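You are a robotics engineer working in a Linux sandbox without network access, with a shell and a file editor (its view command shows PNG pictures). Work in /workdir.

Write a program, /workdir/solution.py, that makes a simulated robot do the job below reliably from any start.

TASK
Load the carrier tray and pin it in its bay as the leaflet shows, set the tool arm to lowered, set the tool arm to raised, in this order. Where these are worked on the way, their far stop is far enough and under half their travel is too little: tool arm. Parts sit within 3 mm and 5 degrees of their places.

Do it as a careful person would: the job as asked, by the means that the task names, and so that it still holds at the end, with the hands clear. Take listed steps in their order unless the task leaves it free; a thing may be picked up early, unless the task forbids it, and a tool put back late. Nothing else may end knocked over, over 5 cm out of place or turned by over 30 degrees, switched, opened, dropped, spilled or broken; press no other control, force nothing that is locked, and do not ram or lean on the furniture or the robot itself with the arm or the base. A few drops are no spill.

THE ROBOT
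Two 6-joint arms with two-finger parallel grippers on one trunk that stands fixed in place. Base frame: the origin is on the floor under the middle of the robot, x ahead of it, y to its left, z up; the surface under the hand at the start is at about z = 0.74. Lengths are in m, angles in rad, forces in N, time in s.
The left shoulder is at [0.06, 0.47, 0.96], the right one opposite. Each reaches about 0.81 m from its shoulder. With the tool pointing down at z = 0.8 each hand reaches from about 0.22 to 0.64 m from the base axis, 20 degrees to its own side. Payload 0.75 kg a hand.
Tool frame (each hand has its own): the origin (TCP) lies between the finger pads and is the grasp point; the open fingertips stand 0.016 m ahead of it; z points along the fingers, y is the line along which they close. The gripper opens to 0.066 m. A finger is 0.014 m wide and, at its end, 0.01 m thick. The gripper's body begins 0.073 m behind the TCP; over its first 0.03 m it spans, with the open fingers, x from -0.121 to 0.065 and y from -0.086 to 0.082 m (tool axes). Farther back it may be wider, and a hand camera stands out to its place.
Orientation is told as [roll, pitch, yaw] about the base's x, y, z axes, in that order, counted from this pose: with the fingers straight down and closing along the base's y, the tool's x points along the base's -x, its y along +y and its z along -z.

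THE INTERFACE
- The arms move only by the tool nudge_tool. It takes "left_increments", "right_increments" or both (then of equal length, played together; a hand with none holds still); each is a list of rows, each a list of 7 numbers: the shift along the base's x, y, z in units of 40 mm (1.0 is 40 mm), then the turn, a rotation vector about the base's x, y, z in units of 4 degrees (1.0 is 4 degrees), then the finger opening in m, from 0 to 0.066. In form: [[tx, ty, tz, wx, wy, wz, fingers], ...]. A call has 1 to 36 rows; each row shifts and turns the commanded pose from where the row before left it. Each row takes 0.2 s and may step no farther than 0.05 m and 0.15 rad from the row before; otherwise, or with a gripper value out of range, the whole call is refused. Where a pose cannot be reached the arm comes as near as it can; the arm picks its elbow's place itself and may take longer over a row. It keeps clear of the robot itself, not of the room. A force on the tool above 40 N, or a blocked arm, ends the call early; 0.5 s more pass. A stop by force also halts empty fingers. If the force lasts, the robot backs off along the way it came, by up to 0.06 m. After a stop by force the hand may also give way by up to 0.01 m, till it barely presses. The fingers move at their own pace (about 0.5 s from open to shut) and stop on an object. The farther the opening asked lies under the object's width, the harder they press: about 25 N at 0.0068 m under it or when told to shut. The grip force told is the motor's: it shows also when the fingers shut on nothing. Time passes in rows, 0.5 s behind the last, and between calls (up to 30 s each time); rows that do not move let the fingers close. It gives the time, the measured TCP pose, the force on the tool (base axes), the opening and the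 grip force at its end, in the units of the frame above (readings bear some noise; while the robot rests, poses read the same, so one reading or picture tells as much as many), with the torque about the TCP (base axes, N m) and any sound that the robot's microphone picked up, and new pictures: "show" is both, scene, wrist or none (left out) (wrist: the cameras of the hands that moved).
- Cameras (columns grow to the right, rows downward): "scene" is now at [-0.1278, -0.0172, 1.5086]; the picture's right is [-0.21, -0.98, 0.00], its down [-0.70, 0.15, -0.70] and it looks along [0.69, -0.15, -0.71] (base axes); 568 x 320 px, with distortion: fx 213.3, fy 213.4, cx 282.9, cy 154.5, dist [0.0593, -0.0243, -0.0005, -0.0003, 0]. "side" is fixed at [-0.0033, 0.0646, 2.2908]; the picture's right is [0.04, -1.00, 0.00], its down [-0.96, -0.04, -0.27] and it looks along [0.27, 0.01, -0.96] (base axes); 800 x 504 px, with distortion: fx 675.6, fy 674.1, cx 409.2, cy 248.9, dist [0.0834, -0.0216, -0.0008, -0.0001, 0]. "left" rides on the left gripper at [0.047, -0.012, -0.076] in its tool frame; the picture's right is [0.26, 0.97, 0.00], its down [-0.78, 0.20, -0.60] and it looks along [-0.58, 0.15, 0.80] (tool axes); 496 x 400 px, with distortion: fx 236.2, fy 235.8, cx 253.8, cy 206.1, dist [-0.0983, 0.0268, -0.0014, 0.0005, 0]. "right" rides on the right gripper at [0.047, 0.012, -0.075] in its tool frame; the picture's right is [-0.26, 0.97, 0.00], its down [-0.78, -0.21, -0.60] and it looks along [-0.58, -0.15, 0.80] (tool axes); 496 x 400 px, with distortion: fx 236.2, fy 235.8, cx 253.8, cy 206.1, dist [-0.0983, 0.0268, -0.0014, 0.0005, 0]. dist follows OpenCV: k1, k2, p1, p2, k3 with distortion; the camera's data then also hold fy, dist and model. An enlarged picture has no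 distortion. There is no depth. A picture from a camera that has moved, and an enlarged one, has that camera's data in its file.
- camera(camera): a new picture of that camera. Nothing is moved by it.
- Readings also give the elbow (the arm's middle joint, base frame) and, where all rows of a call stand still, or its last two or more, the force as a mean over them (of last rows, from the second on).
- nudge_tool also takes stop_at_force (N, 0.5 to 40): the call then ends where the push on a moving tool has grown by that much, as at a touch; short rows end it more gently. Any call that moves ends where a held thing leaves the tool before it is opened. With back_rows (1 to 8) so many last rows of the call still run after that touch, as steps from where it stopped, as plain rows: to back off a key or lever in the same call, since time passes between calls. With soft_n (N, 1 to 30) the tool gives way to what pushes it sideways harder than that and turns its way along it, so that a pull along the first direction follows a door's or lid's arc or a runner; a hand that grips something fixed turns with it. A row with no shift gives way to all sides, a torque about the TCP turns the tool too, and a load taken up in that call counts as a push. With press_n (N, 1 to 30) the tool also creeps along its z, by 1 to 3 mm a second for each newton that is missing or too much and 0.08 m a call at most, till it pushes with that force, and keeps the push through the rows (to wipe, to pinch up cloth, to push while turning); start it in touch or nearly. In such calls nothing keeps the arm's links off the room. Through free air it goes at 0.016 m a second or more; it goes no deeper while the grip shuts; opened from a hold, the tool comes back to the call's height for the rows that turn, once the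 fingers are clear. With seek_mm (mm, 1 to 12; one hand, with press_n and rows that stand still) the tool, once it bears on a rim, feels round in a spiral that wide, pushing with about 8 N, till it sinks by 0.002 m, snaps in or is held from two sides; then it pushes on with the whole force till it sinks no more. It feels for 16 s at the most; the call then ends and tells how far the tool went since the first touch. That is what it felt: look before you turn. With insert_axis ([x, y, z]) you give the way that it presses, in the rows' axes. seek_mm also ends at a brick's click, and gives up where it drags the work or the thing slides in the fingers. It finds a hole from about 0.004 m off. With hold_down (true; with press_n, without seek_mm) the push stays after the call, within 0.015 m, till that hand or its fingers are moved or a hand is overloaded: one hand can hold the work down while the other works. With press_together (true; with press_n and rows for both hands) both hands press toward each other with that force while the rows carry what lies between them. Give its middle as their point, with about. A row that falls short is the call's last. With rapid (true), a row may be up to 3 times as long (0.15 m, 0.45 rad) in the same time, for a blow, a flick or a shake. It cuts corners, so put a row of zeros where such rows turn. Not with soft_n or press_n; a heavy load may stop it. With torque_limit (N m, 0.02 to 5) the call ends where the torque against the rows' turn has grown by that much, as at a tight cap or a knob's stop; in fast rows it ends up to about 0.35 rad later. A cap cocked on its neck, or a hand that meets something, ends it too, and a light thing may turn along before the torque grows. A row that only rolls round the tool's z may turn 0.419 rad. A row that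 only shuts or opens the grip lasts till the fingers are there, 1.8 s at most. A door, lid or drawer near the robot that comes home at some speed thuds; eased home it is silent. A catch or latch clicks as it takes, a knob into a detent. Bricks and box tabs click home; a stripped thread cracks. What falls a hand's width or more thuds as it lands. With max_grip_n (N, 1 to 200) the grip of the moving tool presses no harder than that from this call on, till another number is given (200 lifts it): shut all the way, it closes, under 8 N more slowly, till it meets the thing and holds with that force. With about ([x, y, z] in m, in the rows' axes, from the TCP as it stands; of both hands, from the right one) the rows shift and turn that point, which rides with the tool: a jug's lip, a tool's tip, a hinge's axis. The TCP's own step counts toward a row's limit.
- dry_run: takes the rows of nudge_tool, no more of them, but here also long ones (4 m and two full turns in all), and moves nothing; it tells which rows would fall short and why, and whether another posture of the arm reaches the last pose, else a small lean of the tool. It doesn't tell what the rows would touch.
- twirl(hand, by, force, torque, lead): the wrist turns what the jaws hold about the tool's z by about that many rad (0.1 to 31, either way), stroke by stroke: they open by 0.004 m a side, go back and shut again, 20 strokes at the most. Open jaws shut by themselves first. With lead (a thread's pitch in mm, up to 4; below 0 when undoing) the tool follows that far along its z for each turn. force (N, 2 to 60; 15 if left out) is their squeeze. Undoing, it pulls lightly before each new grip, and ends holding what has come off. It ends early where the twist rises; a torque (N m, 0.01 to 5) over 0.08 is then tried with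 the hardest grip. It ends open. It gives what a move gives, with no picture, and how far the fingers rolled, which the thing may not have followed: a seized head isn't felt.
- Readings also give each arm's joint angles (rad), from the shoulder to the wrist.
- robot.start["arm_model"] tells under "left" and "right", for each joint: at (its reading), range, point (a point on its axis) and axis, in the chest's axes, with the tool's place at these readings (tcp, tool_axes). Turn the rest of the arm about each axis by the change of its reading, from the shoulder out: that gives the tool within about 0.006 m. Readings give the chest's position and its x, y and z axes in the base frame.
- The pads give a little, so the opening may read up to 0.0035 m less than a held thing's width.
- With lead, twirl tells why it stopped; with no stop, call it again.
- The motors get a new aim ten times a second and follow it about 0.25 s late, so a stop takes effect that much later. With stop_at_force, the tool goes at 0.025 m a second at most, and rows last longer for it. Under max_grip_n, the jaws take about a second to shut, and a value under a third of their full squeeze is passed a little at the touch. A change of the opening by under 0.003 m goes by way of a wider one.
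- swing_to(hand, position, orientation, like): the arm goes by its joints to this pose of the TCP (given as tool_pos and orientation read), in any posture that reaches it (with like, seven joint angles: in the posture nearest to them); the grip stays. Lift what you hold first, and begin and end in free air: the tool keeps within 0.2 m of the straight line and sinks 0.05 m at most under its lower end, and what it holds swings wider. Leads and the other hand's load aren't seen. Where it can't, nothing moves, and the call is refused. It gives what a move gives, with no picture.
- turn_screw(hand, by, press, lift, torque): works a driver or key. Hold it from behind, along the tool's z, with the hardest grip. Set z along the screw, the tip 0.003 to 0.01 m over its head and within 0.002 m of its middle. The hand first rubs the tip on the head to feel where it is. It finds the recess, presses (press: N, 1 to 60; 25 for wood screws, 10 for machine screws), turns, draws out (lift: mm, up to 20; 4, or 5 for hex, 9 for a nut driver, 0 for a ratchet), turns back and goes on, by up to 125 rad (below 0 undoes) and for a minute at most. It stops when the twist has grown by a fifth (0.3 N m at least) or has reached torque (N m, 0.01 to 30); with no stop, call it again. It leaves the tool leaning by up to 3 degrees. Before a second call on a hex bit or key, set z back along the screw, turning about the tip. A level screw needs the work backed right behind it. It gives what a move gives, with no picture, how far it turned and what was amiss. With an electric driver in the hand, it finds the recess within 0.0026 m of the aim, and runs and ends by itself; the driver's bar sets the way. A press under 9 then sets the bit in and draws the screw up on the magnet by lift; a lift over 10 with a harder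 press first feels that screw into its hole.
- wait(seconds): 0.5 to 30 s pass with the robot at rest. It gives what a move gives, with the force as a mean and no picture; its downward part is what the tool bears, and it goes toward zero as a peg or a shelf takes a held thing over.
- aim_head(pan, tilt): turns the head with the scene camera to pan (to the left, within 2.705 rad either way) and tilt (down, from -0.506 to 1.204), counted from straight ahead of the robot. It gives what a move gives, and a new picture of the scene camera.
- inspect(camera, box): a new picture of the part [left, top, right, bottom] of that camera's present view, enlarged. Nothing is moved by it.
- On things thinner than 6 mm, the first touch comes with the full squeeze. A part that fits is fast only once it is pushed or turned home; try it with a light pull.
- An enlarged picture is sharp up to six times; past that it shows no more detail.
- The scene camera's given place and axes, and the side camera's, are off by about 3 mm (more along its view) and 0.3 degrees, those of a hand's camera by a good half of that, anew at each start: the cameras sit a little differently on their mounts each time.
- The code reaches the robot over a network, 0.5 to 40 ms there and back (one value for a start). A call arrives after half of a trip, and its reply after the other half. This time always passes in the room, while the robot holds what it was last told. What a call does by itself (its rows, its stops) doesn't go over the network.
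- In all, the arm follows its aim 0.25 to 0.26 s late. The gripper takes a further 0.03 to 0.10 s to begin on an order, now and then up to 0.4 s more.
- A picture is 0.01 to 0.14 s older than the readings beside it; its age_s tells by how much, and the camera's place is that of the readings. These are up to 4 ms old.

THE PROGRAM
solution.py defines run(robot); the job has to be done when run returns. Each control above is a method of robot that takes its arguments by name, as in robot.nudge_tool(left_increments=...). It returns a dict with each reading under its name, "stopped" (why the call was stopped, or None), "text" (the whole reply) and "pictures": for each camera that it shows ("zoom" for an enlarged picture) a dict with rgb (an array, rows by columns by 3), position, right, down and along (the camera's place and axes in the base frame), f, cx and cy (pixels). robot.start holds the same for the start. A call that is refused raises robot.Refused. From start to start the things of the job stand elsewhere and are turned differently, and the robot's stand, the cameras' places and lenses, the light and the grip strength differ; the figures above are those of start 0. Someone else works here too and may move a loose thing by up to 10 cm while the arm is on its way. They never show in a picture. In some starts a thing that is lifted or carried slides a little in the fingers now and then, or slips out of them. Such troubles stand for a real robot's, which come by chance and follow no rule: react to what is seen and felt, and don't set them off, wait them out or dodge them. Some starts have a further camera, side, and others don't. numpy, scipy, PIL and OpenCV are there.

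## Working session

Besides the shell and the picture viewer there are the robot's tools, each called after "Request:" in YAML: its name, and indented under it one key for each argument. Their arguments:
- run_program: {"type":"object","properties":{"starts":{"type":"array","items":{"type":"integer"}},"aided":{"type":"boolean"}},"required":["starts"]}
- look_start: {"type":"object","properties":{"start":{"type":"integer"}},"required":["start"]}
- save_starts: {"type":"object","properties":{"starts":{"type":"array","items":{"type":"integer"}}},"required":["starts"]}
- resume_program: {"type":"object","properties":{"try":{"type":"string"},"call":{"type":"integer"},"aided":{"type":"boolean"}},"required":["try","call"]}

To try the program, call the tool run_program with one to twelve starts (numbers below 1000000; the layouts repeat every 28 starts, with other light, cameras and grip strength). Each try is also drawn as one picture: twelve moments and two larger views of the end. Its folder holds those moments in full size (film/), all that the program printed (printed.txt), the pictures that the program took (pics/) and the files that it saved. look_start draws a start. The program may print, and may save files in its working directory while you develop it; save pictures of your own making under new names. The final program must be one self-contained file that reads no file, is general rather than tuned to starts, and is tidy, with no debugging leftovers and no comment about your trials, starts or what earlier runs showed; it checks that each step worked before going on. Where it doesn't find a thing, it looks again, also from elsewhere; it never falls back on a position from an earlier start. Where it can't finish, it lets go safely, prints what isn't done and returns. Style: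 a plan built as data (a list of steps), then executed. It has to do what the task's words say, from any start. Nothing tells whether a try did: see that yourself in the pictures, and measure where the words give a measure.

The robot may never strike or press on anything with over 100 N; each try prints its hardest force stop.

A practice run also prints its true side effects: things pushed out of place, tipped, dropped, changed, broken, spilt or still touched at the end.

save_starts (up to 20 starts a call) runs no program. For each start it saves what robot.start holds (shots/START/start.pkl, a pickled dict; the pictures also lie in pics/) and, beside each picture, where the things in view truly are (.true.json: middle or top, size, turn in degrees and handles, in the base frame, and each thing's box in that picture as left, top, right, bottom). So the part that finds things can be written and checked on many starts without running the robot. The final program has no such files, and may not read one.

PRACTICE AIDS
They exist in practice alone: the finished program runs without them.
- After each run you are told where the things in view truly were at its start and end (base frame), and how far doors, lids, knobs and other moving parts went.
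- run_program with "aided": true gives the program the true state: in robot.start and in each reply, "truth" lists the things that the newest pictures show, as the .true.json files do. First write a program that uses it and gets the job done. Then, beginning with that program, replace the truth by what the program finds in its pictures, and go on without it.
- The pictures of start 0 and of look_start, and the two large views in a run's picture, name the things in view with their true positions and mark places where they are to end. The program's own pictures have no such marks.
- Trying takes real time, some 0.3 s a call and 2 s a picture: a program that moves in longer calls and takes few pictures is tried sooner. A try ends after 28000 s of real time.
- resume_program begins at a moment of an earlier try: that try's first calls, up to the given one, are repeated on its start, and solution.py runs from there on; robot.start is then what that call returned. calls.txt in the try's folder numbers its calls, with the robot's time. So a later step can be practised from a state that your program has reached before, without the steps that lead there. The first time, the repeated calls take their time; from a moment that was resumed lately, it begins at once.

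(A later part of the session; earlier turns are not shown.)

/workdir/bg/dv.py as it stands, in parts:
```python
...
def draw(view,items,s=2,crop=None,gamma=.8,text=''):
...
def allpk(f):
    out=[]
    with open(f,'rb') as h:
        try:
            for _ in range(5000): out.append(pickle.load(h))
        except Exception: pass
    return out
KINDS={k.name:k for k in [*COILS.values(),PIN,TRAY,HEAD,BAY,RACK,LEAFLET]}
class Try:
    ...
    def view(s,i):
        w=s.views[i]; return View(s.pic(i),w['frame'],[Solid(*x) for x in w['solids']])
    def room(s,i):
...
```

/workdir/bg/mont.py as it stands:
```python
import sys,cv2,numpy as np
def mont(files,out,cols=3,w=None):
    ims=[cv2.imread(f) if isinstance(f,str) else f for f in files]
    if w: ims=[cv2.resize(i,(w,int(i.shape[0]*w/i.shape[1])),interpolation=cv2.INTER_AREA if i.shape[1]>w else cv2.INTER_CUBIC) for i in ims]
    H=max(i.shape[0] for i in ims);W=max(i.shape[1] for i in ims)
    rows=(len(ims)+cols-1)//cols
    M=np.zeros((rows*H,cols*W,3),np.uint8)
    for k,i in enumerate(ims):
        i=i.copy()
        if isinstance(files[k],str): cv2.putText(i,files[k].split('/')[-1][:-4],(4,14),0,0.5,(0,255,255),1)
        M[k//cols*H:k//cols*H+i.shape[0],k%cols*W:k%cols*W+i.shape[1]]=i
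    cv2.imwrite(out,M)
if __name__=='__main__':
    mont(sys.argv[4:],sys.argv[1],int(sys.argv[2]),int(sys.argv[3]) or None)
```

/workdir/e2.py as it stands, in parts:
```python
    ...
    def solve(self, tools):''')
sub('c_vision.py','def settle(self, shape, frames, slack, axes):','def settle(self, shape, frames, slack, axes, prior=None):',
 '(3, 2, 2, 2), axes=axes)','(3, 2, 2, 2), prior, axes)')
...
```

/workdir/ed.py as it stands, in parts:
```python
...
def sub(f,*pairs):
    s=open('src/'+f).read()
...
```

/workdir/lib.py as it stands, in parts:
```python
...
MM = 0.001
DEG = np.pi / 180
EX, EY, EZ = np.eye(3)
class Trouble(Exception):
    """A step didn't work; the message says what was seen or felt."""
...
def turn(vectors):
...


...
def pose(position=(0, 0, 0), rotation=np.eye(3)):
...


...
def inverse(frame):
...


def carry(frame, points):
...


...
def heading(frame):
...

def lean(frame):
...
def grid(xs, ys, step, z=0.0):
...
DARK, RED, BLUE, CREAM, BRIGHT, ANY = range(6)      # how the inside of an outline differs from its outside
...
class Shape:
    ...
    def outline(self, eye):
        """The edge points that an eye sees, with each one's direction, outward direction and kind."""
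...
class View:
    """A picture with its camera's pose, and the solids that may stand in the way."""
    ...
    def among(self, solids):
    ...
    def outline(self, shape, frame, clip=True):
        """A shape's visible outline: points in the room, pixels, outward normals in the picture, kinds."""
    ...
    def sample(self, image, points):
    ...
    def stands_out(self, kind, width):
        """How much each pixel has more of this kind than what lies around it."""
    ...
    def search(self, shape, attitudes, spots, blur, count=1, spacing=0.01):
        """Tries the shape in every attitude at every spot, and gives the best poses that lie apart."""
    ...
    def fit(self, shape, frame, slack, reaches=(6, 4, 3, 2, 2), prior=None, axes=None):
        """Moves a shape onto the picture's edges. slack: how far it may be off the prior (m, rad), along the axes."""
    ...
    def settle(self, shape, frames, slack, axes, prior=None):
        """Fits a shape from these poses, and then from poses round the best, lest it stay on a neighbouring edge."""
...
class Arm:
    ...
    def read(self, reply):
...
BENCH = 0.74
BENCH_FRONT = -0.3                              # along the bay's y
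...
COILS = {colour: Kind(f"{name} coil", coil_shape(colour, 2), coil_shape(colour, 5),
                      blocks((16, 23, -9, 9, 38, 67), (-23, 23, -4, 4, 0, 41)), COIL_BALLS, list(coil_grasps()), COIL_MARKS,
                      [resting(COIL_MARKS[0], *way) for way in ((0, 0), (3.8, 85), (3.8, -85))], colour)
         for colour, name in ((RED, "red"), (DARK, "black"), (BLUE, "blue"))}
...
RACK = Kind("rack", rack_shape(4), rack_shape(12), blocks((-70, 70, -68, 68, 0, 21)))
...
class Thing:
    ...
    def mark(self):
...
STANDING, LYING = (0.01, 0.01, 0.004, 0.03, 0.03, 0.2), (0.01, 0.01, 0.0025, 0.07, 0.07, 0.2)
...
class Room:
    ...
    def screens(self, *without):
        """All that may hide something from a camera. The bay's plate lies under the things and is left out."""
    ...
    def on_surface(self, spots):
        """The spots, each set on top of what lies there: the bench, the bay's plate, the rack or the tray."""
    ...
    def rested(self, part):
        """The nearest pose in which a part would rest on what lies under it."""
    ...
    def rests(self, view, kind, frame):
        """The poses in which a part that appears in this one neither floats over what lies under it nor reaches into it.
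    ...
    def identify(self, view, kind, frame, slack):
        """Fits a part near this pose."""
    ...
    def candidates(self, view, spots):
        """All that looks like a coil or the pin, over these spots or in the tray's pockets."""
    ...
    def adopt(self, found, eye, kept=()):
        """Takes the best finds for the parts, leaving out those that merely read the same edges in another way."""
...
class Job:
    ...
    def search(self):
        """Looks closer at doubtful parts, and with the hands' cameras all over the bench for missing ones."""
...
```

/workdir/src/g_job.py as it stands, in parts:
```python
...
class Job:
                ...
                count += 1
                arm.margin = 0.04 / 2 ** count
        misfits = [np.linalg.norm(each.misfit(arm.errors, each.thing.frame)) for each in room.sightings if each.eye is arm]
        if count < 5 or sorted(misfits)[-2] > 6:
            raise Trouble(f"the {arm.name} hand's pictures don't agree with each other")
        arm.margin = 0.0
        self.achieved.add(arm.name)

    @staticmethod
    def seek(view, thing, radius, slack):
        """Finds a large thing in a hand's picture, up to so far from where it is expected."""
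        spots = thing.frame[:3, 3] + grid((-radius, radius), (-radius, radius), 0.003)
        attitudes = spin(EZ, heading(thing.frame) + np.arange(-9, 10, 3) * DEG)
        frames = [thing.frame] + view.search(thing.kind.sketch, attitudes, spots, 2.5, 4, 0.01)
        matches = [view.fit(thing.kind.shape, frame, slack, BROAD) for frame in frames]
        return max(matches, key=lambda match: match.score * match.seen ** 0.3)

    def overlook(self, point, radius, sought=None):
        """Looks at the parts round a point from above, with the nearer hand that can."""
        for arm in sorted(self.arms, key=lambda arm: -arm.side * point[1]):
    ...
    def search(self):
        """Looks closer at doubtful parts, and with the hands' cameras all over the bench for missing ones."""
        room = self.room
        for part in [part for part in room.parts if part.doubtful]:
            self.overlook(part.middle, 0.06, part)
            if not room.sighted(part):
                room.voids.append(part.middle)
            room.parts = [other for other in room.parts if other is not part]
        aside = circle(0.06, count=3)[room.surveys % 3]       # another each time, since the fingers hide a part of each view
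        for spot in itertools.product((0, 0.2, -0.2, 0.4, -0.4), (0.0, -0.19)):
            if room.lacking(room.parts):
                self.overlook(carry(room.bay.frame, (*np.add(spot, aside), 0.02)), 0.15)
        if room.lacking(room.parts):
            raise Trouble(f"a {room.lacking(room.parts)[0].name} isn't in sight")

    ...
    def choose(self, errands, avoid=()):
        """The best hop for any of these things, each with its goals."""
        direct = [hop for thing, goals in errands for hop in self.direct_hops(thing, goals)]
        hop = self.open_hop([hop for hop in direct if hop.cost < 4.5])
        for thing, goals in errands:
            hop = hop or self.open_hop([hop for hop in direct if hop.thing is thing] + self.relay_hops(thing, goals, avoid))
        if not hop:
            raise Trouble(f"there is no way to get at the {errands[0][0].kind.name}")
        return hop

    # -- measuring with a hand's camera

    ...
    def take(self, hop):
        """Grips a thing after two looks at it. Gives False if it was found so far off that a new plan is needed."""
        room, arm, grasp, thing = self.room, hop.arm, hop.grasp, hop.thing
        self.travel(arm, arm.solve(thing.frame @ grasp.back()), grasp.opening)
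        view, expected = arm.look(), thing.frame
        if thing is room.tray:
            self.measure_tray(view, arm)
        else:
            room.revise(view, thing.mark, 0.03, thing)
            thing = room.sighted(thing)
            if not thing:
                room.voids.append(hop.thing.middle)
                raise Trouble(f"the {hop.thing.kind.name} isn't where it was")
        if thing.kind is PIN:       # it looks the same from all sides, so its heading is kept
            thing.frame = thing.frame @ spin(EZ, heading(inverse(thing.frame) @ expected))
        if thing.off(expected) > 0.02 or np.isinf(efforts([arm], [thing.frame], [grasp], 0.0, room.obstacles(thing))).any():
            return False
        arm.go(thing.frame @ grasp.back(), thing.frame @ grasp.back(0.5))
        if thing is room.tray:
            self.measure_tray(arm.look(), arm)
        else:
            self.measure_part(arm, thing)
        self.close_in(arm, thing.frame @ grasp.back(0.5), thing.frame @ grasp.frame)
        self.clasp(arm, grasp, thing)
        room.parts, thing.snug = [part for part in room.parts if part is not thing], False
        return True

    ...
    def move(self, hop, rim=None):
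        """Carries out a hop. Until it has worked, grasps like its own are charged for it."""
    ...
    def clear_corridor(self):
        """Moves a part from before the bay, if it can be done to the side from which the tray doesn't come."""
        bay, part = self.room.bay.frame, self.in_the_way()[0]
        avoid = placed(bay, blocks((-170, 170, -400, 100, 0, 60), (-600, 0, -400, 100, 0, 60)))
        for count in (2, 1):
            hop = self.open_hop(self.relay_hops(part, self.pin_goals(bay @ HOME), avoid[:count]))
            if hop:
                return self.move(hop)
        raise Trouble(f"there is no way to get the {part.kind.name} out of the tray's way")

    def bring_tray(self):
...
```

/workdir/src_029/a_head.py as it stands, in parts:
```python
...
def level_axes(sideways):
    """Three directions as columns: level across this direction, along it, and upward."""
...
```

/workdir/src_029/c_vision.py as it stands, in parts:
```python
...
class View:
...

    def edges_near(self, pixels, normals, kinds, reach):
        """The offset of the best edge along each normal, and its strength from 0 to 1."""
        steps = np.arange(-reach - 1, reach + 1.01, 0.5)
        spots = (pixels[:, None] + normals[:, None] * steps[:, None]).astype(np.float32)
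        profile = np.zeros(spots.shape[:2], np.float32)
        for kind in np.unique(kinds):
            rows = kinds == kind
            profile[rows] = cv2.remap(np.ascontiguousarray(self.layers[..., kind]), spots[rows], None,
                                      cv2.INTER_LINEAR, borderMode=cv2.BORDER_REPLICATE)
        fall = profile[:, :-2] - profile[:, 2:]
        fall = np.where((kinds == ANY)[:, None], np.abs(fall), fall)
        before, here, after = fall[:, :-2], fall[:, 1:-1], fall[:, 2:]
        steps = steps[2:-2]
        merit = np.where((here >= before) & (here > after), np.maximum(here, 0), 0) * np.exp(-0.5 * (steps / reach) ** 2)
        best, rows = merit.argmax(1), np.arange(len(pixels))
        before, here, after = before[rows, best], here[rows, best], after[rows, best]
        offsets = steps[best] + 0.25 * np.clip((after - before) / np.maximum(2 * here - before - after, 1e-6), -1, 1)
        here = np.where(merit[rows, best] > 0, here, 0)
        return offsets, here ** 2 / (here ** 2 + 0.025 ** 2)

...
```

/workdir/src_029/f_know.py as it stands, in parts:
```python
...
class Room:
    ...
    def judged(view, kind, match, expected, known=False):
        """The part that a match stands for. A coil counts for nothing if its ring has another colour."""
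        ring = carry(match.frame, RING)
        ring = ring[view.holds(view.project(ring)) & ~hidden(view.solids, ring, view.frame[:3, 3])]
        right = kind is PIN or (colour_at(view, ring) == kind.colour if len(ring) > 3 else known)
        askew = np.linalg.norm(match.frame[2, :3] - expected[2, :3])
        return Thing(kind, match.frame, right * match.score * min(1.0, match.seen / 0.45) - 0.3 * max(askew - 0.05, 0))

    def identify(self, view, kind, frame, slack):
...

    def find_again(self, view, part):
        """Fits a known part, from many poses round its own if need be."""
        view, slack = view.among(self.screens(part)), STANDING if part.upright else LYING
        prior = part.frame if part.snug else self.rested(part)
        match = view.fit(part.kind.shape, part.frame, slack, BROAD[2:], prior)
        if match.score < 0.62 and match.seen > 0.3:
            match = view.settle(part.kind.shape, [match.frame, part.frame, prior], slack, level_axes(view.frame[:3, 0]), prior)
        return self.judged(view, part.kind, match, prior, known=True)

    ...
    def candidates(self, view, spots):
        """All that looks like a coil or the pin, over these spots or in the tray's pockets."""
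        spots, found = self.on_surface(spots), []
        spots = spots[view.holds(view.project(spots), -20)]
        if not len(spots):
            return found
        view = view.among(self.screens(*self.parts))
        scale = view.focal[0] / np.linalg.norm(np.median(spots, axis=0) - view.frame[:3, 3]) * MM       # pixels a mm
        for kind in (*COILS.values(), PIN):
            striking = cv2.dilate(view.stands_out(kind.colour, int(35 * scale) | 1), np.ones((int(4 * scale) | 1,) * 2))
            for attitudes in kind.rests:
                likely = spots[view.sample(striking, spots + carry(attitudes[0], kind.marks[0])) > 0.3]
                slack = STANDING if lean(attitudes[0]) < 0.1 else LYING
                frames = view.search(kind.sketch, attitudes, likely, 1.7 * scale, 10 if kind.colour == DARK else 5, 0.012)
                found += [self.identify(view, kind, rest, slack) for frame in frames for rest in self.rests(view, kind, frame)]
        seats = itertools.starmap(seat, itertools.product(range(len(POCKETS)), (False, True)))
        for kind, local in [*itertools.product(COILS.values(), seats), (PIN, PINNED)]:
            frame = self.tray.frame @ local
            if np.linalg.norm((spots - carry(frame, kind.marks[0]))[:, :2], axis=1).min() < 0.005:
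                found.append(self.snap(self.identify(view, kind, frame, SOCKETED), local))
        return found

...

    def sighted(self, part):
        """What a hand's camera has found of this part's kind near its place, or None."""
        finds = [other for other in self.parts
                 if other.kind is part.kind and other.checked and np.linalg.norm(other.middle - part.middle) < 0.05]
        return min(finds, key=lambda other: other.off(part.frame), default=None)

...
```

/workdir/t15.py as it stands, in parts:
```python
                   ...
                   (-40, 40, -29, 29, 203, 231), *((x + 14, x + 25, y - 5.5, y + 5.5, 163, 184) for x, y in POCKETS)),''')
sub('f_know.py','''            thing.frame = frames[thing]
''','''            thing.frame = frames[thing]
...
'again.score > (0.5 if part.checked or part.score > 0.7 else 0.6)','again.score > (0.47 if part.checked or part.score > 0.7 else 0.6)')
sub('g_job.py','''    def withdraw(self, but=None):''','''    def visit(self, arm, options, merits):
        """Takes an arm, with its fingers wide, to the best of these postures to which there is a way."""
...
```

```bash
cd /workdir && cat > t70.py <<'E'
from dv import *
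import time
T=Try('031_start214')
for i in (53,54):
    R=T.room(i); v=T.view(i); R.parts=[]
    spots = grid((0.18, 0.74), (-0.66, 0.62), 0.0025, BENCH)
    local = carry(inverse(R.bay.frame), spots)
    spots = spots[(local[:, 1] > BENCH_FRONT) & (local[:, 1] < 0.16)]
    tiles = np.floor((spots[:, :2] - spots[:, :2].min(0)) / (0.24, 0.33)) @ (100, 1)
    tile=np.unique(tiles)[i-53]
    s=spots[tiles==tile]; print(i,tile,s.min(0),s.max(0))
    t0=time.time(); f=R.candidates(v,s); print(time.time()-t0)
    for p in sorted(f,key=lambda p:-p.score)[:14]: print('  ',p.kind.name,round(p.score,2),(p.middle*1000).round(),round(lean(p.frame)/DEG),round(heading(p.frame)/DEG))
    F=pose((0.26,-0.278,0.74),turn(EZ*50*DEG)); vv=v.among(R.screens())
    p=R.identify(vv,COILS[DARK],F,STANDING); print('true',p.score,p.middle,p.mark)
    m=vv.fit(COILS[DARK].shape,p.frame,STANDING,(3,2,2)); print(m.score,m.seen)
    scale = v.focal[0] / np.linalg.norm(np.median(s, axis=0) - v.frame[:3, 3]) * MM
    striking = cv2.dilate(v.stands_out(DARK, int(35 * scale) | 1), np.ones((int(4 * scale) | 1,) * 2))
    print('striking',v.sample(striking,p.mark[None]))
E
timeout 200 python3 t70.py
```

```text
53 0.0 [ 0.21 -0.66  0.74] [ 0.44 -0.33  0.74]
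1.7134861946105957
   black coil 0.4 [ 209. -491.  770.] 1 91
   black coil 0.37 [ 210. -525.  771.] 1 -90
   black coil 0.37 [ 210. -515.  770.] 1 89
   black coil 0.37 [ 210. -526.  770.] 1 89
   black coil 0.34 [ 283. -311.  747.] 85 -136
   black coil 0.34 [ 209. -467.  770.] 1 -90
   black coil 0.33 [ 210. -539.  770.] 1 89
   black coil 0.33 [ 211. -509.  770.] 2 -90
   black coil 0.31 [ 221. -504.  746.] 87 -7
   black coil 0.29 [ 245. -532.  746.] 85 173
   black coil 0.29 [ 223. -517.  746.] 84 -3
   black coil 0.29 [ 220. -538.  746.] 89 3
   black coil 0.28 [ 266. -308.  746.] 85 -1
   black coil 0.27 [ 243. -553.  747.] 91 179
true 0.8040371373101673 [ 0.26 -0.27  0.77] [ 0.27 -0.26  0.79]
0.8068848144022092 1.0
striking [1.47]
54 1.0 [ 0.21 -0.33  0.74] [ 0.44 -0.    0.74]
3.153839349746704
   blue coil 0.87 [ 230. -193.  769.] 1 -116
   blue coil 0.87 [ 231. -193.  768.] 1 -116
   blue coil 0.86 [ 230. -193.  769.] 1 -116
   black coil 0.77 [362.   3. 779.] 1 0
   black coil 0.67 [ 304. -202.  746.] 85 91
   black coil 0.57 [ 298. -201.  756.] 91 94
   black coil 0.54 [ 257. -269.  768.] 1 51
   black coil 0.52 [ 269. -299.  747.] 85 -132
   black coil 0.43 [430. -79. 779.] 2 -92
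   black coil 0.39 [ 279. -189.  770.] 1 90
   black coil 0.39 [ 327. -207.  767.] 84 0
   black coil 0.39 [ 275. -250.  770.] 2 -96
   black coil 0.39 [ 305. -207.  767.] 87 179
   black coil 0.39 [ 373. -207.  767.] 85 1
true 0.7924014544500839 [ 0.26 -0.27  0.77] [ 0.27 -0.26  0.79]
0.7903228683221515 1.0
striking [1.49]
```

```bash
cd /workdir && ls runs | tail -50 | tr '\n' ' '; cat > t71.py <<'E'
from dv import *
import glob,re,sys
# scores of checked parts, first time seen, vs truth
rows=[]
for d in sorted(glob.glob('runs/0[23]*_start*')):
    if int(d[5:8])<25: continue
    try: log=allpk(d+'/log.pk')
    except: continue
    known={}
    seen=set()
    for line in open(d+'/dev.txt'):
        if ' parts [' not in line: continue
        i=int(line[1:].split()[0])
        ps=eval(line.split('parts ',1)[1])
        tr=[t for k in range(max(0,i-60),min(i+1,len(log))) for t in (log[k][2].get('truth') or []) if t['name'] in('sample coil','index pin')] + [t for t in (log[0][2].get('truth') or []) if t['name'] in('sample coil','index pin')]
        for p in ps:
            key=(p[0],float(p[1]),p[2],tuple(p[3]))
            if key in seen or 's' in p[2]: continue
            seen.add(key)
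            dist=min(np.linalg.norm(np.array(t['centre'][:2])*1000-p[3][:2]) for t in tr)
            rows.append((d[5:],i,p[0],float(p[1]),p[2],p[3],p[4],round(dist)))
ph=[r for r in rows if r[-1]>16]
print(len(rows),len(ph))
for r in ph: print('PH',r)
real=[r for r in rows if r[-1]<=16]
for c in('','c'):
  for k in('bla','red','blu','pin'):
    s=sorted(r[3] for r in real if r[4]==c and r[2]==k); print(c,k,len(s),s[:14],np.median(s))
E
timeout 250 python3 t71.py | cut -c1-200 | tail -70
```

```text
024_start8003 025_start0 026_start67 026_start75 026_start76 026_start77 026_start78 026_start80 026_start81 026_start82 027_start108 027_start58 027_start59 027_start63 027_start66 027_start70 027_start74 027_start83 028_start111 028_start112 028_start113 028_start116 028_start117 028_start118 028_start120 028_start121 029_start147 029_start148 029_start152 029_start153 029_start155 029_start156 029_start157 029_start163 030_start170 030_start172 030_start173 030_start177 030_start178 030_start181 030_start187 030_start190 031_start198 031_start199 031_start203 031_start204 031_start206 031_start207 031_start210 031_start214 1003 7
PH ('026_start76', 60, 'red', 0.6, '', [313, -114, 770], 2, 32)
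PH ('026_start77', 266, 'pin', 0.84, 'c', [610, 16, 776], 0, 43)
PH ('027_start83', 62, 'red', 0.48, '', [585, 226, 770], 1, 247)
PH ('029_start148', 62, 'pin', 0.53, '', [389, 97, 776], 0, 19)
PH ('031_start214', 61, 'bla', 0.67, '', [304, -202, 746], 85, 71)
PH ('031_start214', 69, 'bla', 0.64, 'c', [299, -201, 792], 1, 66)
PH ('031_start214', 279, 'bla', 0.6, 'c', [301, -199, 756], 85, 67)
 bla 97 [0.58, 0.59, 0.61, 0.61, 0.67, 0.76, 0.77, 0.78, 0.79, 0.79, 0.81, 0.81, 0.81, 0.82] 0.86
 red 97 [0.67, 0.68, 0.69, 0.74, 0.74, 0.75, 0.75, 0.76, 0.76, 0.76, 0.77, 0.77, 0.77, 0.77] 0.83
 blu 99 [0.61, 0.7, 0.72, 0.73, 0.74, 0.75, 0.75, 0.76, 0.77, 0.77, 0.78, 0.78, 0.78, 0.79] 0.84
 pin 49 [0.68, 0.69, 0.72, 0.73, 0.73, 0.74, 0.74, 0.74, 0.75, 0.76, 0.76, 0.76, 0.76, 0.77] 0.81
c bla 191 [0.61, 0.61, 0.61, 0.61, 0.63, 0.63, 0.63, 0.63, 0.63, 0.65, 0.65, 0.66, 0.67, 0.67] 0.84
c red 189 [0.61, 0.62, 0.64, 0.64, 0.64, 0.65, 0.66, 0.67, 0.68, 0.68, 0.68, 0.69, 0.7, 0.7] 0.81
c blu 178 [0.61, 0.61, 0.61, 0.61, 0.62, 0.62, 0.64, 0.66, 0.69, 0.71, 0.71, 0.72, 0.72, 0.72] 0.81
c pin 96 [0.64, 0.66, 0.66, 0.68, 0.68, 0.69, 0.71, 0.71, 0.72, 0.72, 0.72, 0.74, 0.74, 0.74] 0.83
```

```bash
cd /workdir && cp -r src src_031 && cat > t72.py <<'E'
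from dv import *
import time
from scipy.spatial import cKDTree
def borrowed(R,view,kind,frame):
    _,px,n,k=view.outline(kind.shape,frame)
    outs=[View.outline(view,t.kind.shape,t.frame,False) for t in (R.rack,R.tray,R.bay)]
    Q=np.vstack([o[1] for o in outs]); M=np.vstack([o[2] for o in outs])
    scale=view.focal[0]/np.linalg.norm(frame[:3,3]-view.frame[:3,3])*MM
    d=px[:,None]-Q
    near=(np.abs((d*M).sum(-1))<1.5*scale)&(np.linalg.norm(d,axis=-1)<4*scale)&(np.abs(n@M.T)>0.95)
    return near.any(1).mean() if len(px) else 0
T=Try('031_start214')
for i,pt,rad in ((54,None,0),(68,(0.3,-0.2,0.75),0.09),(278,(0.3,-0.2,0.75),0.09)):
    R=T.room(i); v=T.view(i); R.parts=[]
    spots = grid((0.21, 0.44), (-0.33, 0), 0.0025, BENCH)
    if pt: spots=spots[np.linalg.norm(spots-pt,axis=1)<rad]
    t0=time.time(); f=R.candidates(v,spots); print(i,time.time()-t0)
    vv=v.among(R.screens())
    for p in sorted(f,key=lambda p:-p.score)[:10]:
        if p.score<0.42: continue
        t0=time.time(); sl=STANDING if p.upright else LYING
        m=vv.settle(p.kind.shape,[p.frame],sl,level_axes(v.frame[:3,0]),R.rested(p)); t1=time.time()-t0
        m2=vv.settle(p.kind.shape,[p.frame],sl,level_axes(p.frame[:3,1] if p.upright else p.frame[:3,2]),R.rested(p))
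        print('  ',p.kind.name,round(p.score,2),(p.middle*1000).round(),round(lean(p.frame)/DEG),round(heading(p.frame)/DEG),'borrowed %.2f'%borrowed(R,vv,p.kind,p.frame),'settle %.2f %.2f (%.2fs) b %.2f'%(m.score,m2.score,t1,borrowed(R,vv,p.kind,m.frame)))
E
timeout 200 python3 t72.py; cat src/a_head.py | sed -n 1,30p
```

```text
54 3.034254312515259
   blue coil 0.87 [ 230. -193.  769.] 1 -116 borrowed 0.00 settle 0.88 0.88 (0.03s) b 0.00
   blue coil 0.87 [ 231. -193.  768.] 1 -116 borrowed 0.00 settle 0.87 0.87 (0.03s) b 0.00
   blue coil 0.86 [ 230. -193.  769.] 1 -116 borrowed 0.00 settle 0.87 0.88 (0.03s) b 0.00
   black coil 0.67 [ 304. -202.  746.] 85 91 borrowed 0.23 settle 0.54 0.54 (1.79s) b 0.23
   black coil 0.57 [ 298. -201.  756.] 91 94 borrowed 0.29 settle 0.54 0.54 (2.25s) b 0.23
   black coil 0.55 [ 261. -190.  746.] 84 65 borrowed 0.00 settle 0.57 0.57 (1.95s) b 0.00
   black coil 0.54 [ 257. -269.  768.] 1 51 borrowed 0.00 settle 0.57 0.57 (2.16s) b 0.00
   black coil 0.53 [ 265. -296.  746.] 86 -132 borrowed 0.02 settle 0.54 0.54 (2.11s) b 0.02
   black coil 0.43 [430. -79. 779.] 2 -92 borrowed 0.04 settle 0.43 0.43 (2.07s) b 0.04
68 3.003286361694336
   black coil 0.64 [ 305. -199.  757.] 85 89 borrowed 0.24 settle 0.39 0.39 (2.25s) b 0.13
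   black coil 0.64 [ 299. -201.  792.] 1 90 borrowed 0.46 settle 0.65 0.65 (1.01s) b 0.40
   black coil 0.6 [ 306. -198.  747.] 85 88 borrowed 0.17 settle 0.39 0.39 (2.26s) b 0.13
   blue coil 0.6 [ 231. -193.  771.] 0 -115 borrowed 0.00 settle 0.61 0.60 (2.11s) b 0.00
   black coil 0.59 [ 290. -213.  756.] 85 179 borrowed 0.15 settle 0.51 0.39 (2.16s) b 0.39
   black coil 0.49 [ 289. -210.  767.] 91 180 borrowed 0.40 settle 0.51 0.51 (2.03s) b 0.41
   blue coil 0.48 [ 230. -194.  769.] 1 -108 borrowed 0.00 settle 0.62 0.60 (1.54s) b 0.00
   black coil 0.45 [ 334. -210.  769.] 90 0 borrowed 0.38 settle 0.48 0.48 (2.14s) b 0.38
   black coil 0.45 [ 283. -269.  791.] 2 1 borrowed 0.20 settle 0.51 0.52 (1.79s) b 0.15
   black coil 0.45 [ 358. -209.  768.] 91 180 borrowed 0.38 settle 0.48 0.49 (2.00s) b 0.38
278 1.7214078903198242
   black coil 0.55 [ 301. -199.  756.] 85 89 borrowed 0.20 settle 0.44 0.44 (1.79s) b 0.14
   black coil 0.48 [ 303. -201.  747.] 85 90 borrowed 0.09 settle 0.44 0.44 (2.05s) b 0.14
"""Loads the carrier tray, pins it in its bay and works the tool arm down and up."""
import copy
import itertools
from collections import Counter
from dataclasses import dataclass, replace
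from functools import cache, partial
from typing import Callable

import cv2
import numpy as np
from scipy.optimize import least_squares
from scipy.spatial import ConvexHull
from scipy.spatial.transform import Rotation

MM = 0.001
DEG = np.pi / 180
EX, EY, EZ = np.eye(3)


class Trouble(Exception):
    """A step didn't work; the message says what was seen or felt."""


# ---------------------------------------------------------------- rigid motions

def turn(vectors):
    return Rotation.from_rotvec(np.reshape(vectors, (-1, 3))).as_matrix().reshape(np.shape(vectors) + (3,))


def turn_of(matrix):
```

```bash
cd /workdir && cat > t73.py <<'E'
from dv import *
np.set_printoptions(precision=1)
T=Try('031_start214')
ims=[]
for i in (54,68):
    R=T.room(i); v=T.view(i); R.parts=[]
    vv=v.among(R.screens()); kind=COILS[DARK]
    F=pose((0.26,-0.278,0.74),turn(EZ*50*DEG))
    p=R.identify(vv,kind,F,STANDING); print('true',p.score,p.frame[:3,3]*1000,heading(p.frame)/DEG)
    spots = R.on_surface(grid((0.21, 0.44), (-0.33, 0), 0.0025, BENCH))
    if i==68: spots=spots[np.linalg.norm(spots-(0.3,-0.2,0.75),axis=1)<0.09]
    scale = v.focal[0] / np.linalg.norm(np.median(spots, axis=0) - v.frame[:3, 3]) * MM; print(scale)
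    striking = cv2.dilate(v.stands_out(DARK, int(35 * scale) | 1), np.ones((int(4 * scale) | 1,) * 2))
    att=kind.rests[0]
    likely = spots[v.sample(striking, spots + carry(att[0], kind.marks[0])) > 0.3]
    near=np.linalg.norm(spots[:,:2]-p.mark[:2],axis=1)<0.003; print('spots near',spots[near]*1000, p.mark*1000)
    for fr in vv.search(kind.sketch, att, likely, 1.7*scale, 20, 0.012):
        print('  ',fr[:3,3]*1000,round(heading(fr)/DEG),[round(R.identify(vv,kind,r,STANDING).score,2) for r in R.rests(vv,kind,fr)])
    ims.append(cv2.resize(draw(vv,[(kind.shape,p.frame)],4,crop=60),(600,600)))
print(R.rack.frame[:3,3]*1000,heading(R.rack.frame)/DEG)
cv2.imwrite('pics/m.png',np.hstack(ims))
E
rm -f pics/m.png; timeout 200 python3 t73.py
```

```text
true 0.7924014544500839 [ 258.9 -279.9  738.8] 51.2133743423871
1.0469646284414396
spots near [[ 267.5 -265.   740. ]
 [ 270.  -265.   740. ]
 [ 270.  -262.5  740. ]
 [ 272.5 -265.   740. ]
 [ 272.5 -262.5  740. ]] [ 270.3 -264.5  791.5]
   [ 230.5 -184.6  740. ] -114 [0.0]
   [ 229.6 -184.4  740. ] -138 [0.0]
   [ 253.5 -275.9  740. ] 54 [0.54]
   [ 280.5 -197.   740. ] 84 [0.39]
   [ 228.4 -181.7  740. ] 78 [0.38]
   [433.  -70.5 750. ] -84 [0.43]
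   [ 276.6 -240.8  740. ] -102 [0.39]
   [ 214.5 -220.4  740. ] 66 [0.0]
   [ 420.5 -112.   750. ] 84 [0.35]
   [426.6 -73.3 750. ] -102 [0.4]
   [ 248.1 -275.4  740. ] -132 [0.39]
   [ 358. -197.  740.] 84 []
   [ 227.5 -185.4  740. ] -90 [0.0]
   [ 307.5 -197.1  740. ] 90 []
   [336.7   1.6 750. ] -168 [0.34]
   [ 254.8 -280.5  740. ] -120 [0.63]
   [ 277. -282.  740.] 96 [np.float64(0.38)]
   [ 430.9 -111.7  750. ] 78 [0.4]
   [ 367.  -197.9  740. ] 66 []
   [452. -98. 750.] -174 [np.float64(0.54)]
true 0.7752829206721598 [ 258.5 -279.3  739.8] 50.38812833907818
0.9582257886357605
spots near [[ 270.  -267.5  740. ]
 [ 270.  -265.   740. ]
 [ 270.  -262.5  740. ]
 [ 272.5 -267.5  740. ]
 [ 272.5 -265.   740. ]
 [ 272.5 -262.5  740. ]] [ 271.4 -264.9  792.4]
   [ 280.5 -209.5  740. ] 84 []
   [ 353.  -209.5  740. ] 84 []
   [ 305.5 -209.5  740. ] 84 []
   [ 277.  -120.5  740. ] -174 [0.44]
   [ 258.3 -279.1  740. ] 12 [0.44]
   [ 275.4 -270.   761. ] 0 [0.45]
   [ 345.  -212.1  761. ] 90 [0.44]
   [ 280.  -212.1  761. ] 90 [0.37]
   [ 302.5 -212.1  761. ] 90 [0.64]
   [ 294.2 -188.4  740. ] -168 []
   [ 276.4 -276.4  761. ] -18 [0.36]
   [ 348.6 -208.6  740. ] 108 []
   [ 301.1 -206.1  740. ] 108 []
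   [ 359.5 -207.9  740. ] 66 []
   [ 347.5 -230.4  761. ] -90 [0.28]
   [ 265.6 -279.6  740. ] 132 [0.36]
   [ 204.5 -169.6  740. ] -66 [0.37]
   [ 277. -228.  740.] -96 [0.62]
   [ 258.3 -275.9  740. ] -12 [0.43]
   [ 299.1 -221.7  761. ] 102 [0.61]
[ 347.8 -260.7  740. ] -89.88595590209998
```

```bash
cd /workdir && cat > e1.py <<'E'
from ed import *
sub('c_vision.py','''    def edges_near(self, pixels''','''    def shared(self, shape, frame, other, other_frame):
        """The share of a shape's visible outline that runs along another's in the picture."""
        _, pixels, normals, _ = self.outline(shape, frame)
        _, others, other_normals, _ = self.outline(other, other_frame, clip=False)
        gaps = (pixels[:, None] - others) * np.linalg.norm(frame[:3, 3] - self.frame[:3, 3]) / self.focal
        along = (np.abs((gaps * other_normals).sum(-1)) < 1.5 * MM) & (np.linalg.norm(gaps, axis=-1) < 4 * MM)
        return (along & (np.abs(normals @ other_normals.T) > 0.95)).any(1).sum() / max(len(pixels), 1)

    def edges_near(self, pixels''')
sub('f_know.py','''    @staticmethod
    def judged(view, kind, match, expected, known=False):
        """The part that a match stands for. A coil counts for nothing if its ring has another colour."""
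''','''    def judged(self, view, kind, match, expected, known=False):
        """The part that a match stands for. A coil counts for nothing if its ring has another colour,
        and the edges of the rack's dark slots and sides don't count for it."""
''')
sub('f_know.py','''        return Thing(kind, match.frame, right * match.score * min(1.0, match.seen / 0.45) - 0.3 * max(askew - 0.05, 0))
''','''        score = match.score - view.shared(kind.shape, match.frame, RACK.shape, self.rack.frame) if right else 0.0
        return Thing(kind, match.frame, score * min(1.0, match.seen / 0.45) - 0.3 * max(askew - 0.05, 0))
''')
sub('f_know.py','''    def find_again(self, view, part):''','''    def identify_about(self, view, kind, frame, slack):
        """Fits a part near this pose and, if it fits but half, to either side, since it may have caught the wrong edges."""
        part = self.identify(view, kind, frame, slack)
        asides = (-0.007, -0.0035, 0.0035, 0.007) if 0.45 < part.score < 0.68 else ()
        rivals = [self.identify(view, kind, pose(aside * np.cross(EZ, frame[:3, 0])) @ frame, slack) for aside in asides]
        return max([part] + rivals, key=lambda rival: rival.score)

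    def find_again(self, view, part):''')
sub('f_know.py','''                found += [self.identify(view, kind, rest, slack) for frame in frames for rest in self.rests(view, kind, frame)]
''','''                found += [self.identify_about(view, kind, rest, slack)
                          for frame in frames for rest in self.rests(view, kind, frame)]
''')
sub('f_know.py','''    def sighted(self, part):''','''    def disbelieve(self, part):
        """Has a part looked for afresh at the next survey, rather elsewhere than where it was taken to be."""
        part.score = 0.0
        self.voids.append(part.middle)

    def sighted(self, part):''')
sub('g_job.py','''        if not hop:
            raise Trouble(f"there is no way to get at the {errands[0][0].kind.name}")
''','''        if not hop:
            for thing, _ in errands:
                self.room.disbelieve(thing)
            raise Trouble(f"there is no way to get at the {errands[0][0].kind.name}")
''')
sub('g_job.py','''                return self.move(hop)
        raise Trouble(f"there is no way to get the''','''                return self.move(hop)
        self.room.disbelieve(part)
        raise Trouble(f"there is no way to get the''')
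sub('g_job.py','''            if not room.sighted(part):
                room.voids.append(part.middle)
''','''            if not room.sighted(part):
                room.disbelieve(part)
''')
sub('g_job.py','''                room.voids.append(hop.thing.middle)
''','''                room.disbelieve(hop.thing)
''')
E
python3 e1.py && ./mk.sh && timeout 100 python3 t70.py | grep -v " 0\.[0-3]" ; cat hooks.py | head -80
```

```text
1.8410780429840088
   black coil 0.4 [ 209. -491.  770.] 1 91
0.8068848144022092 1.0
striking [1.47]
3.5864484310150146
   blue coil 0.87 [ 230. -193.  769.] 1 -116
   blue coil 0.87 [ 231. -193.  768.] 1 -116
   blue coil 0.86 [ 230. -193.  769.] 1 -116
   black coil 0.79 [ 263. -274.  769.] 1 51
   black coil 0.77 [362.   3. 779.] 1 0
   black coil 0.51 [ 265. -296.  746.] 86 -132
   black coil 0.45 [ 304. -202.  746.] 85 91
   black coil 0.43 [430. -79. 779.] 2 -92
0.7903228683221515 1.0
striking [1.49]
class _Stop(Exception): pass
def _f(F): return f"[{F[0,3]*1e3:.1f} {F[1,3]*1e3:.1f} {F[2,3]*1e3:.1f}|{' '.join(f'{x:.1f}' for x in turn_of(F)/DEG)}]"
def _wrap(cls,name,after=None,before=None):
    g=getattr(cls,name)
    def w(*a,**k):
        if before: before(*a,**k)
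        r=g(*a,**k)
        if after: after(r,*a,**k)
        return r
    setattr(cls,name,w)
_plan=plan; _TR=[]
def plan(job):
    globals()['JOB']=job
    steps=_plan(job)
    for st in steps:
        def act(st=st,g=st.act):
            if STOP_AT and st.name.startswith(STOP_AT): raise _Stop
            say('STEP',st.name,st.patience)
            try: g()
            except Exception as e:
                say('TROUBLE',e); _TR.append(str(e))
                if _TR.count(str(e))>=3 or len(_TR)>7: print('DEV STOP',e); raise _Stop
                raise
        st.act=act
    return steps
def _parts(r,room,*a,**k): say('  parts',[(p.kind.name[:3],round(p.score,2),'c'*p.checked+'s'*p.snug,(p.middle*1e3).round().astype(int).tolist(),round(lean(p.frame)/DEG)) for p in room.parts])
_wrap(Room,'survey',_parts); _wrap(Room,'revise',_parts)
_wrap(Room,'find_tray',lambda r,room: say('  tray',_f(room.tray.frame),'in bay',_f(inverse(room.bay.frame)@room.tray.frame)))
_wrap(Room,'note',lambda r,room,eye,state,thing,m: say('  note',thing.kind.name,round(m.score,2),round(m.seen,2),'moved',_f(inverse(thing.frame)@m.frame)))
_wrap(Job,'calibrate',lambda r,job,arm: say('  errors',arm.errors*1e3,job.room.head.errors*1e3,'misfits',np.array([np.linalg.norm(s.misfit(s.eye.errors,s.thing.frame)) for s in job.room.sightings])))
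_wrap(Job,'move',before=lambda job,h,rim=None: say('  hop',h.thing.kind.name,h.arm.name,'final' if h.final else 'relay',round(h.cost,1),'from',_f(h.thing.frame),'to',_f(h.goal),'lean',round(180-lean(h.grasp.frame)/DEG),'w',h.grasp.width,'gc',round(h.grasp.cost,2)))
_wrap(Arm,'grip',lambda r,arm,*o: say('  grip',o[-1],'gap',round(arm.gap*1e3,1)))
_go=Arm.go
def _go2(arm,*stops,**k):
    _go(arm,*stops,**k); say('    go miss',(arm.tool[:3,3]-stops[-1][:3,3])*1e3,turn_of(arm.tool@inverse(stops[-1]))/DEG,'F',arm.force)
Arm.go=_go2
_fit=View.fit
def _fit2(v,shape,frame,*a,**k):
    m=_fit(v,shape,frame,*a,**k); globals()['_LAST']=(m,frame); return m
View.fit=_fit2
def _m(tag):
    m,f=_LAST; say('   ',tag,round(m.score,2),round(m.seen,2),'moved',_f(inverse(f)@m.frame))
_settle=View.settle
def _settle2(v,shape,frames,*a):
    m=_settle(v,shape,frames,*a); globals()['_LAST']=(m,frames[0]); return m
View.settle=_settle2
_wrap(Job,'measure',lambda r,job,v,arm,t,*a: _m('measure '+t.kind.name))
_fo=Arm.follow
def _fo2(arm,path,learn=True):
    _fo(arm,path,learn)
    if _sys._getframe(1).f_code.co_name=='approach': say('    approach miss',(arm.tool[:3,3]-arm.frames(path[-1])[1][:3,3])*1e3,'joints',(arm.joints-path[-1])*1e3)
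Arm.follow=_fo2
_mt=Job.measure_tray
def _mt2(job,v,arm):
    f=job.room.tray.frame; _mt(job,v,arm); m=v.among(job.room.screens(job.room.tray)+([s.at(arm.tool@arm.hold) for s in arm.load.kind.shape.solids] if arm.load else [])).fit(TRAY.shape,job.room.tray.frame,(1e-5,)*6,(2,))
    say('    tray',round(m.score,2),round(m.seen,2),'moved',_f(inverse(f)@job.room.tray.frame),*(('load in tray',_f(inverse(job.room.tray.frame)@arm.tool@arm.hold)) if arm.load else ()))
Job.measure_tray=_mt2
_mh=Job.measure_hold
def _mh2(job,v,arm):
    h=arm.hold; r=_mh(job,v,arm); m=v.among(job.room.screens(arm.load)).fit(arm.load.kind.shape,arm.tool@arm.hold,(1e-5,)*6,(2,))
    say('    hold',round(m.score,2),round(m.seen,2),'moved',_f(inverse(h)@arm.hold),'vs grasp',_f(arm.grasp.frame@arm.hold)); return r
Job.measure_hold=_mh2
_wrap(Job,'tool_arm_depth',lambda r,job: say('  depth',round(r*1e3,1)))
_VF=open('views.pk','wb')
def _dump(v,eye):
    room=JOB.room
    _pk.dump(dict(i=len(_LOG)-1,eye=eye,frame=v.frame,solids=[(s.points,s.planes) for s in v.solids],things=[(t.kind.name,t.frame,t.score,t.checked) for t in room.things(())],
        arms=[dict(tool=a.tool,gap=a.gap,load=a.load and a.load.kind.name,hold=a.hold,joints=a.joints,errors=a.errors) for a in room.arms],head=room.head.errors),_VF); _VF.flush()
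_wrap(Arm,'look',lambda v,arm,*a: _dump(v,arm.name)); _wrap(Head,'view',lambda v,h,p: _dump(v,'scene'))
def _hr(r,job,arm,goal):
    tools = goal @ inverse(arm.grasp.frame @ arm.hold) @ np.array([arm.grasp.back(0), arm.grasp.back()])
    g=Router(arm, job.room.obstacles(arm.load), arm.gap).gaps(arm.solve(tools))
    if not g.min()>0.002: say('    ROOM',r,g*1e3)
_wrap(Job,'has_room',_hr)
```

```bash
cd /workdir && cat > t74.py <<'E'
from dv import *
import glob,re,sys,time
def one(d):
    T=Try(d); lines=open('runs/'+d+'/dev.txt').read().split('\n')
    k=next(n for n,l in enumerate(lines) if 'STEP survey the bench' in l)
    a=int(lines[k][1:].split()[0]); pl=next(l for l in lines[k:] if ' parts [' in l); b=int(pl[1:].split()[0])
    old=eval(pl.split('parts ',1)[1])
    ids=[i for i in sorted(T.views) if a<=i<b]
    R=T.room(ids[-1]); R.parts=[]
    spots = grid((0.18, 0.74), (-0.66, 0.62), 0.0025, BENCH)
    local = carry(inverse(R.bay.frame), spots)
    spots = spots[(local[:, 1] > BENCH_FRONT) & (local[:, 1] < 0.16)]
    tiles = np.floor((spots[:, :2] - spots[:, :2].min(0)) / (0.24, 0.33)) @ (100, 1)
    u=np.unique(tiles); ids=ids[-len(u):]; t0=time.time()
    found=[p for t,i in zip(u,ids) for p in R.candidates(T.view(i),spots[tiles==t])]
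    R.adopt(found,T.view(ids[0]).frame[:3,3])
    tr=[t for t in T.log[0][2]['truth'] if t['name'] in('sample coil','index pin')]
    def dist(m): return round(min(np.linalg.norm(np.array(t['centre'][:2])*1000-m[:2]) for t in tr))
    print(d,'%.0fs'%(time.time()-t0),'old',sorted((round(float(p[1]),2),dist(np.array(p[3]))) for p in old)[:3],len(old),'new',sorted((round(float(p.score),2),dist(p.middle*1000)) for p in R.parts)[:3],len(R.parts),'far',[(p.kind.name,round(p.score,2)) for p in R.parts if dist(p.middle*1000)>14],flush=True)
    sh=[]
    for i in sorted(T.views)[::3]:
        if T.views[i]['eye']=='scene' or i<b: continue
        w=T.views[i]; rack=next(f for n,f,_,_ in w['things'] if n=='rack')
        near=[(n,f) for n,f,_,_ in w['things'] if 'coil' in n and np.linalg.norm((f-rack)[:2,3])<0.16]
        if near:
            v=T.view(i); sh+=[round(v.shared(KINDS[n].shape,f,RACK.shape,rack),2) for n,f in near]
    print('    shared',[float(x) for x in sorted(sh)[-4:]],len(sh),flush=True)
for d in sys.argv[1:]:
    try: one(d)
    except Exception as e: print(d,'ERR',repr(e))
E
export OMP_NUM_THREADS=1 OPENBLAS_NUM_THREADS=1
(timeout 270 python3 t74.py 031_start214 031_start198 031_start203 031_start204 031_start206 031_start207 026_start76 027_start83 029_start148 028_start111 > o1.txt 2>&1 &) ; timeout 270 python3 t74.py 031_start199 031_start210 030_start172 030_start173 030_start177 030_start178 030_start181 030_start187 030_start190 026_start77 > o2.txt 2>&1; sleep 5; cat o1.txt o2.txt | cut -c1-220
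```

```text
031_start214 29s old [(0.67, 71), (0.69, 2), (0.76, 7)] 7 new [(0.69, 2), (0.76, 7), (0.78, 7)] 7 far []
    shared [0.0, 0.11, 0.4, 0.42] 21
031_start198 30s old [(0.67, 5), (0.74, 4), (0.82, 11)] 7 new [(0.68, 5), (0.74, 4), (0.82, 12)] 7 far []
    shared [0.0, 0.0, 0.0, 0.0] 31
031_start203 30s old [(0.75, 8), (0.78, 5), (0.81, 9)] 7 new [(0.75, 8), (0.78, 5), (0.8, 9)] 7 far []
    shared [0.0, 0.0, 0.0, 0.05] 9
031_start204 31s old [(0.73, 8), (0.75, 6), (0.77, 10)] 7 new [(0.73, 9), (0.75, 6), (0.77, 10)] 7 far []
    shared [0.0, 0.0, 0.0, 0.03] 12
031_start206 33s old [(0.77, 8), (0.79, 3), (0.79, 10)] 7 new [(0.77, 8), (0.79, 3), (0.79, 10)] 7 far []
    shared [0.0, 0.0, 0.0, 0.0] 28
031_start207 28s old [(0.76, 10), (0.8, 9), (0.81, 3)] 7 new [(0.76, 9), (0.8, 9), (0.81, 3)] 7 far []
    shared [0.0, 0.0, 0.0, 0.0] 20
026_start76 37s old [(0.6, 32), (0.79, 6), (0.84, 7)] 7 new [(0.73, 9), (0.79, 6), (0.84, 7)] 7 far []
    shared [0.0, 0.0, 0.0, 0.04] 32
027_start83 34s old [(0.48, 247), (0.75, 9), (0.79, 7)] 7 new [(0.75, 9), (0.79, 7), (0.82, 7)] 7 far []
    shared [0.0, 0.01, 0.01, 0.01] 18
031_start199 28s old [(0.68, 4), (0.76, 11), (0.77, 6)] 7 new [(0.68, 3), (0.76, 11), (0.77, 7)] 7 far []
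    shared [0.0, 0.0, 0.04, 0.04] 25
031_start210 30s old [(0.83, 7), (0.84, 13), (0.85, 1)] 7 new [(0.83, 8), (0.84, 13), (0.85, 1)] 7 far []
    shared [0.0, 0.0, 0.01, 0.11] 14
030_start172 28s old [(0.82, 1), (0.82, 8), (0.82, 8)] 7 new [(0.82, 2), (0.82, 8), (0.82, 9)] 7 far []
    shared [0.0, 0.0, 0.0, 0.0] 10
030_start173 28s old [(0.76, 9), (0.77, 3), (0.78, 9)] 7 new [(0.76, 9), (0.77, 3), (0.78, 8)] 7 far []
    shared [0.0, 0.0, 0.0, 0.0] 30
030_start177 36s old [(0.67, 12), (0.81, 4), (0.84, 5)] 7 new [(0.8, 13), (0.81, 4), (0.84, 5)] 7 far []
    shared [0.0, 0.0, 0.0, 0.0] 15
030_start178 29s old [(0.75, 7), (0.78, 6), (0.79, 12)] 7 new [(0.75, 7), (0.78, 6), (0.79, 13)] 7 far []
    shared [0.0, 0.0, 0.01, 0.04] 26
030_start181 40s old [(0.79, 9), (0.83, 11), (0.87, 11)] 7 new [(0.79, 9), (0.83, 11), (0.87, 11)] 7 far []
    shared [0.0, 0.0, 0.0, 0.0] 18
030_start187 30s old [(0.59, 8), (0.81, 3), (0.83, 6)] 7 new [(0.79, 8), (0.81, 3), (0.83, 6)] 7 far []
    shared [0.0, 0.0, 0.0, 0.0] 29
```

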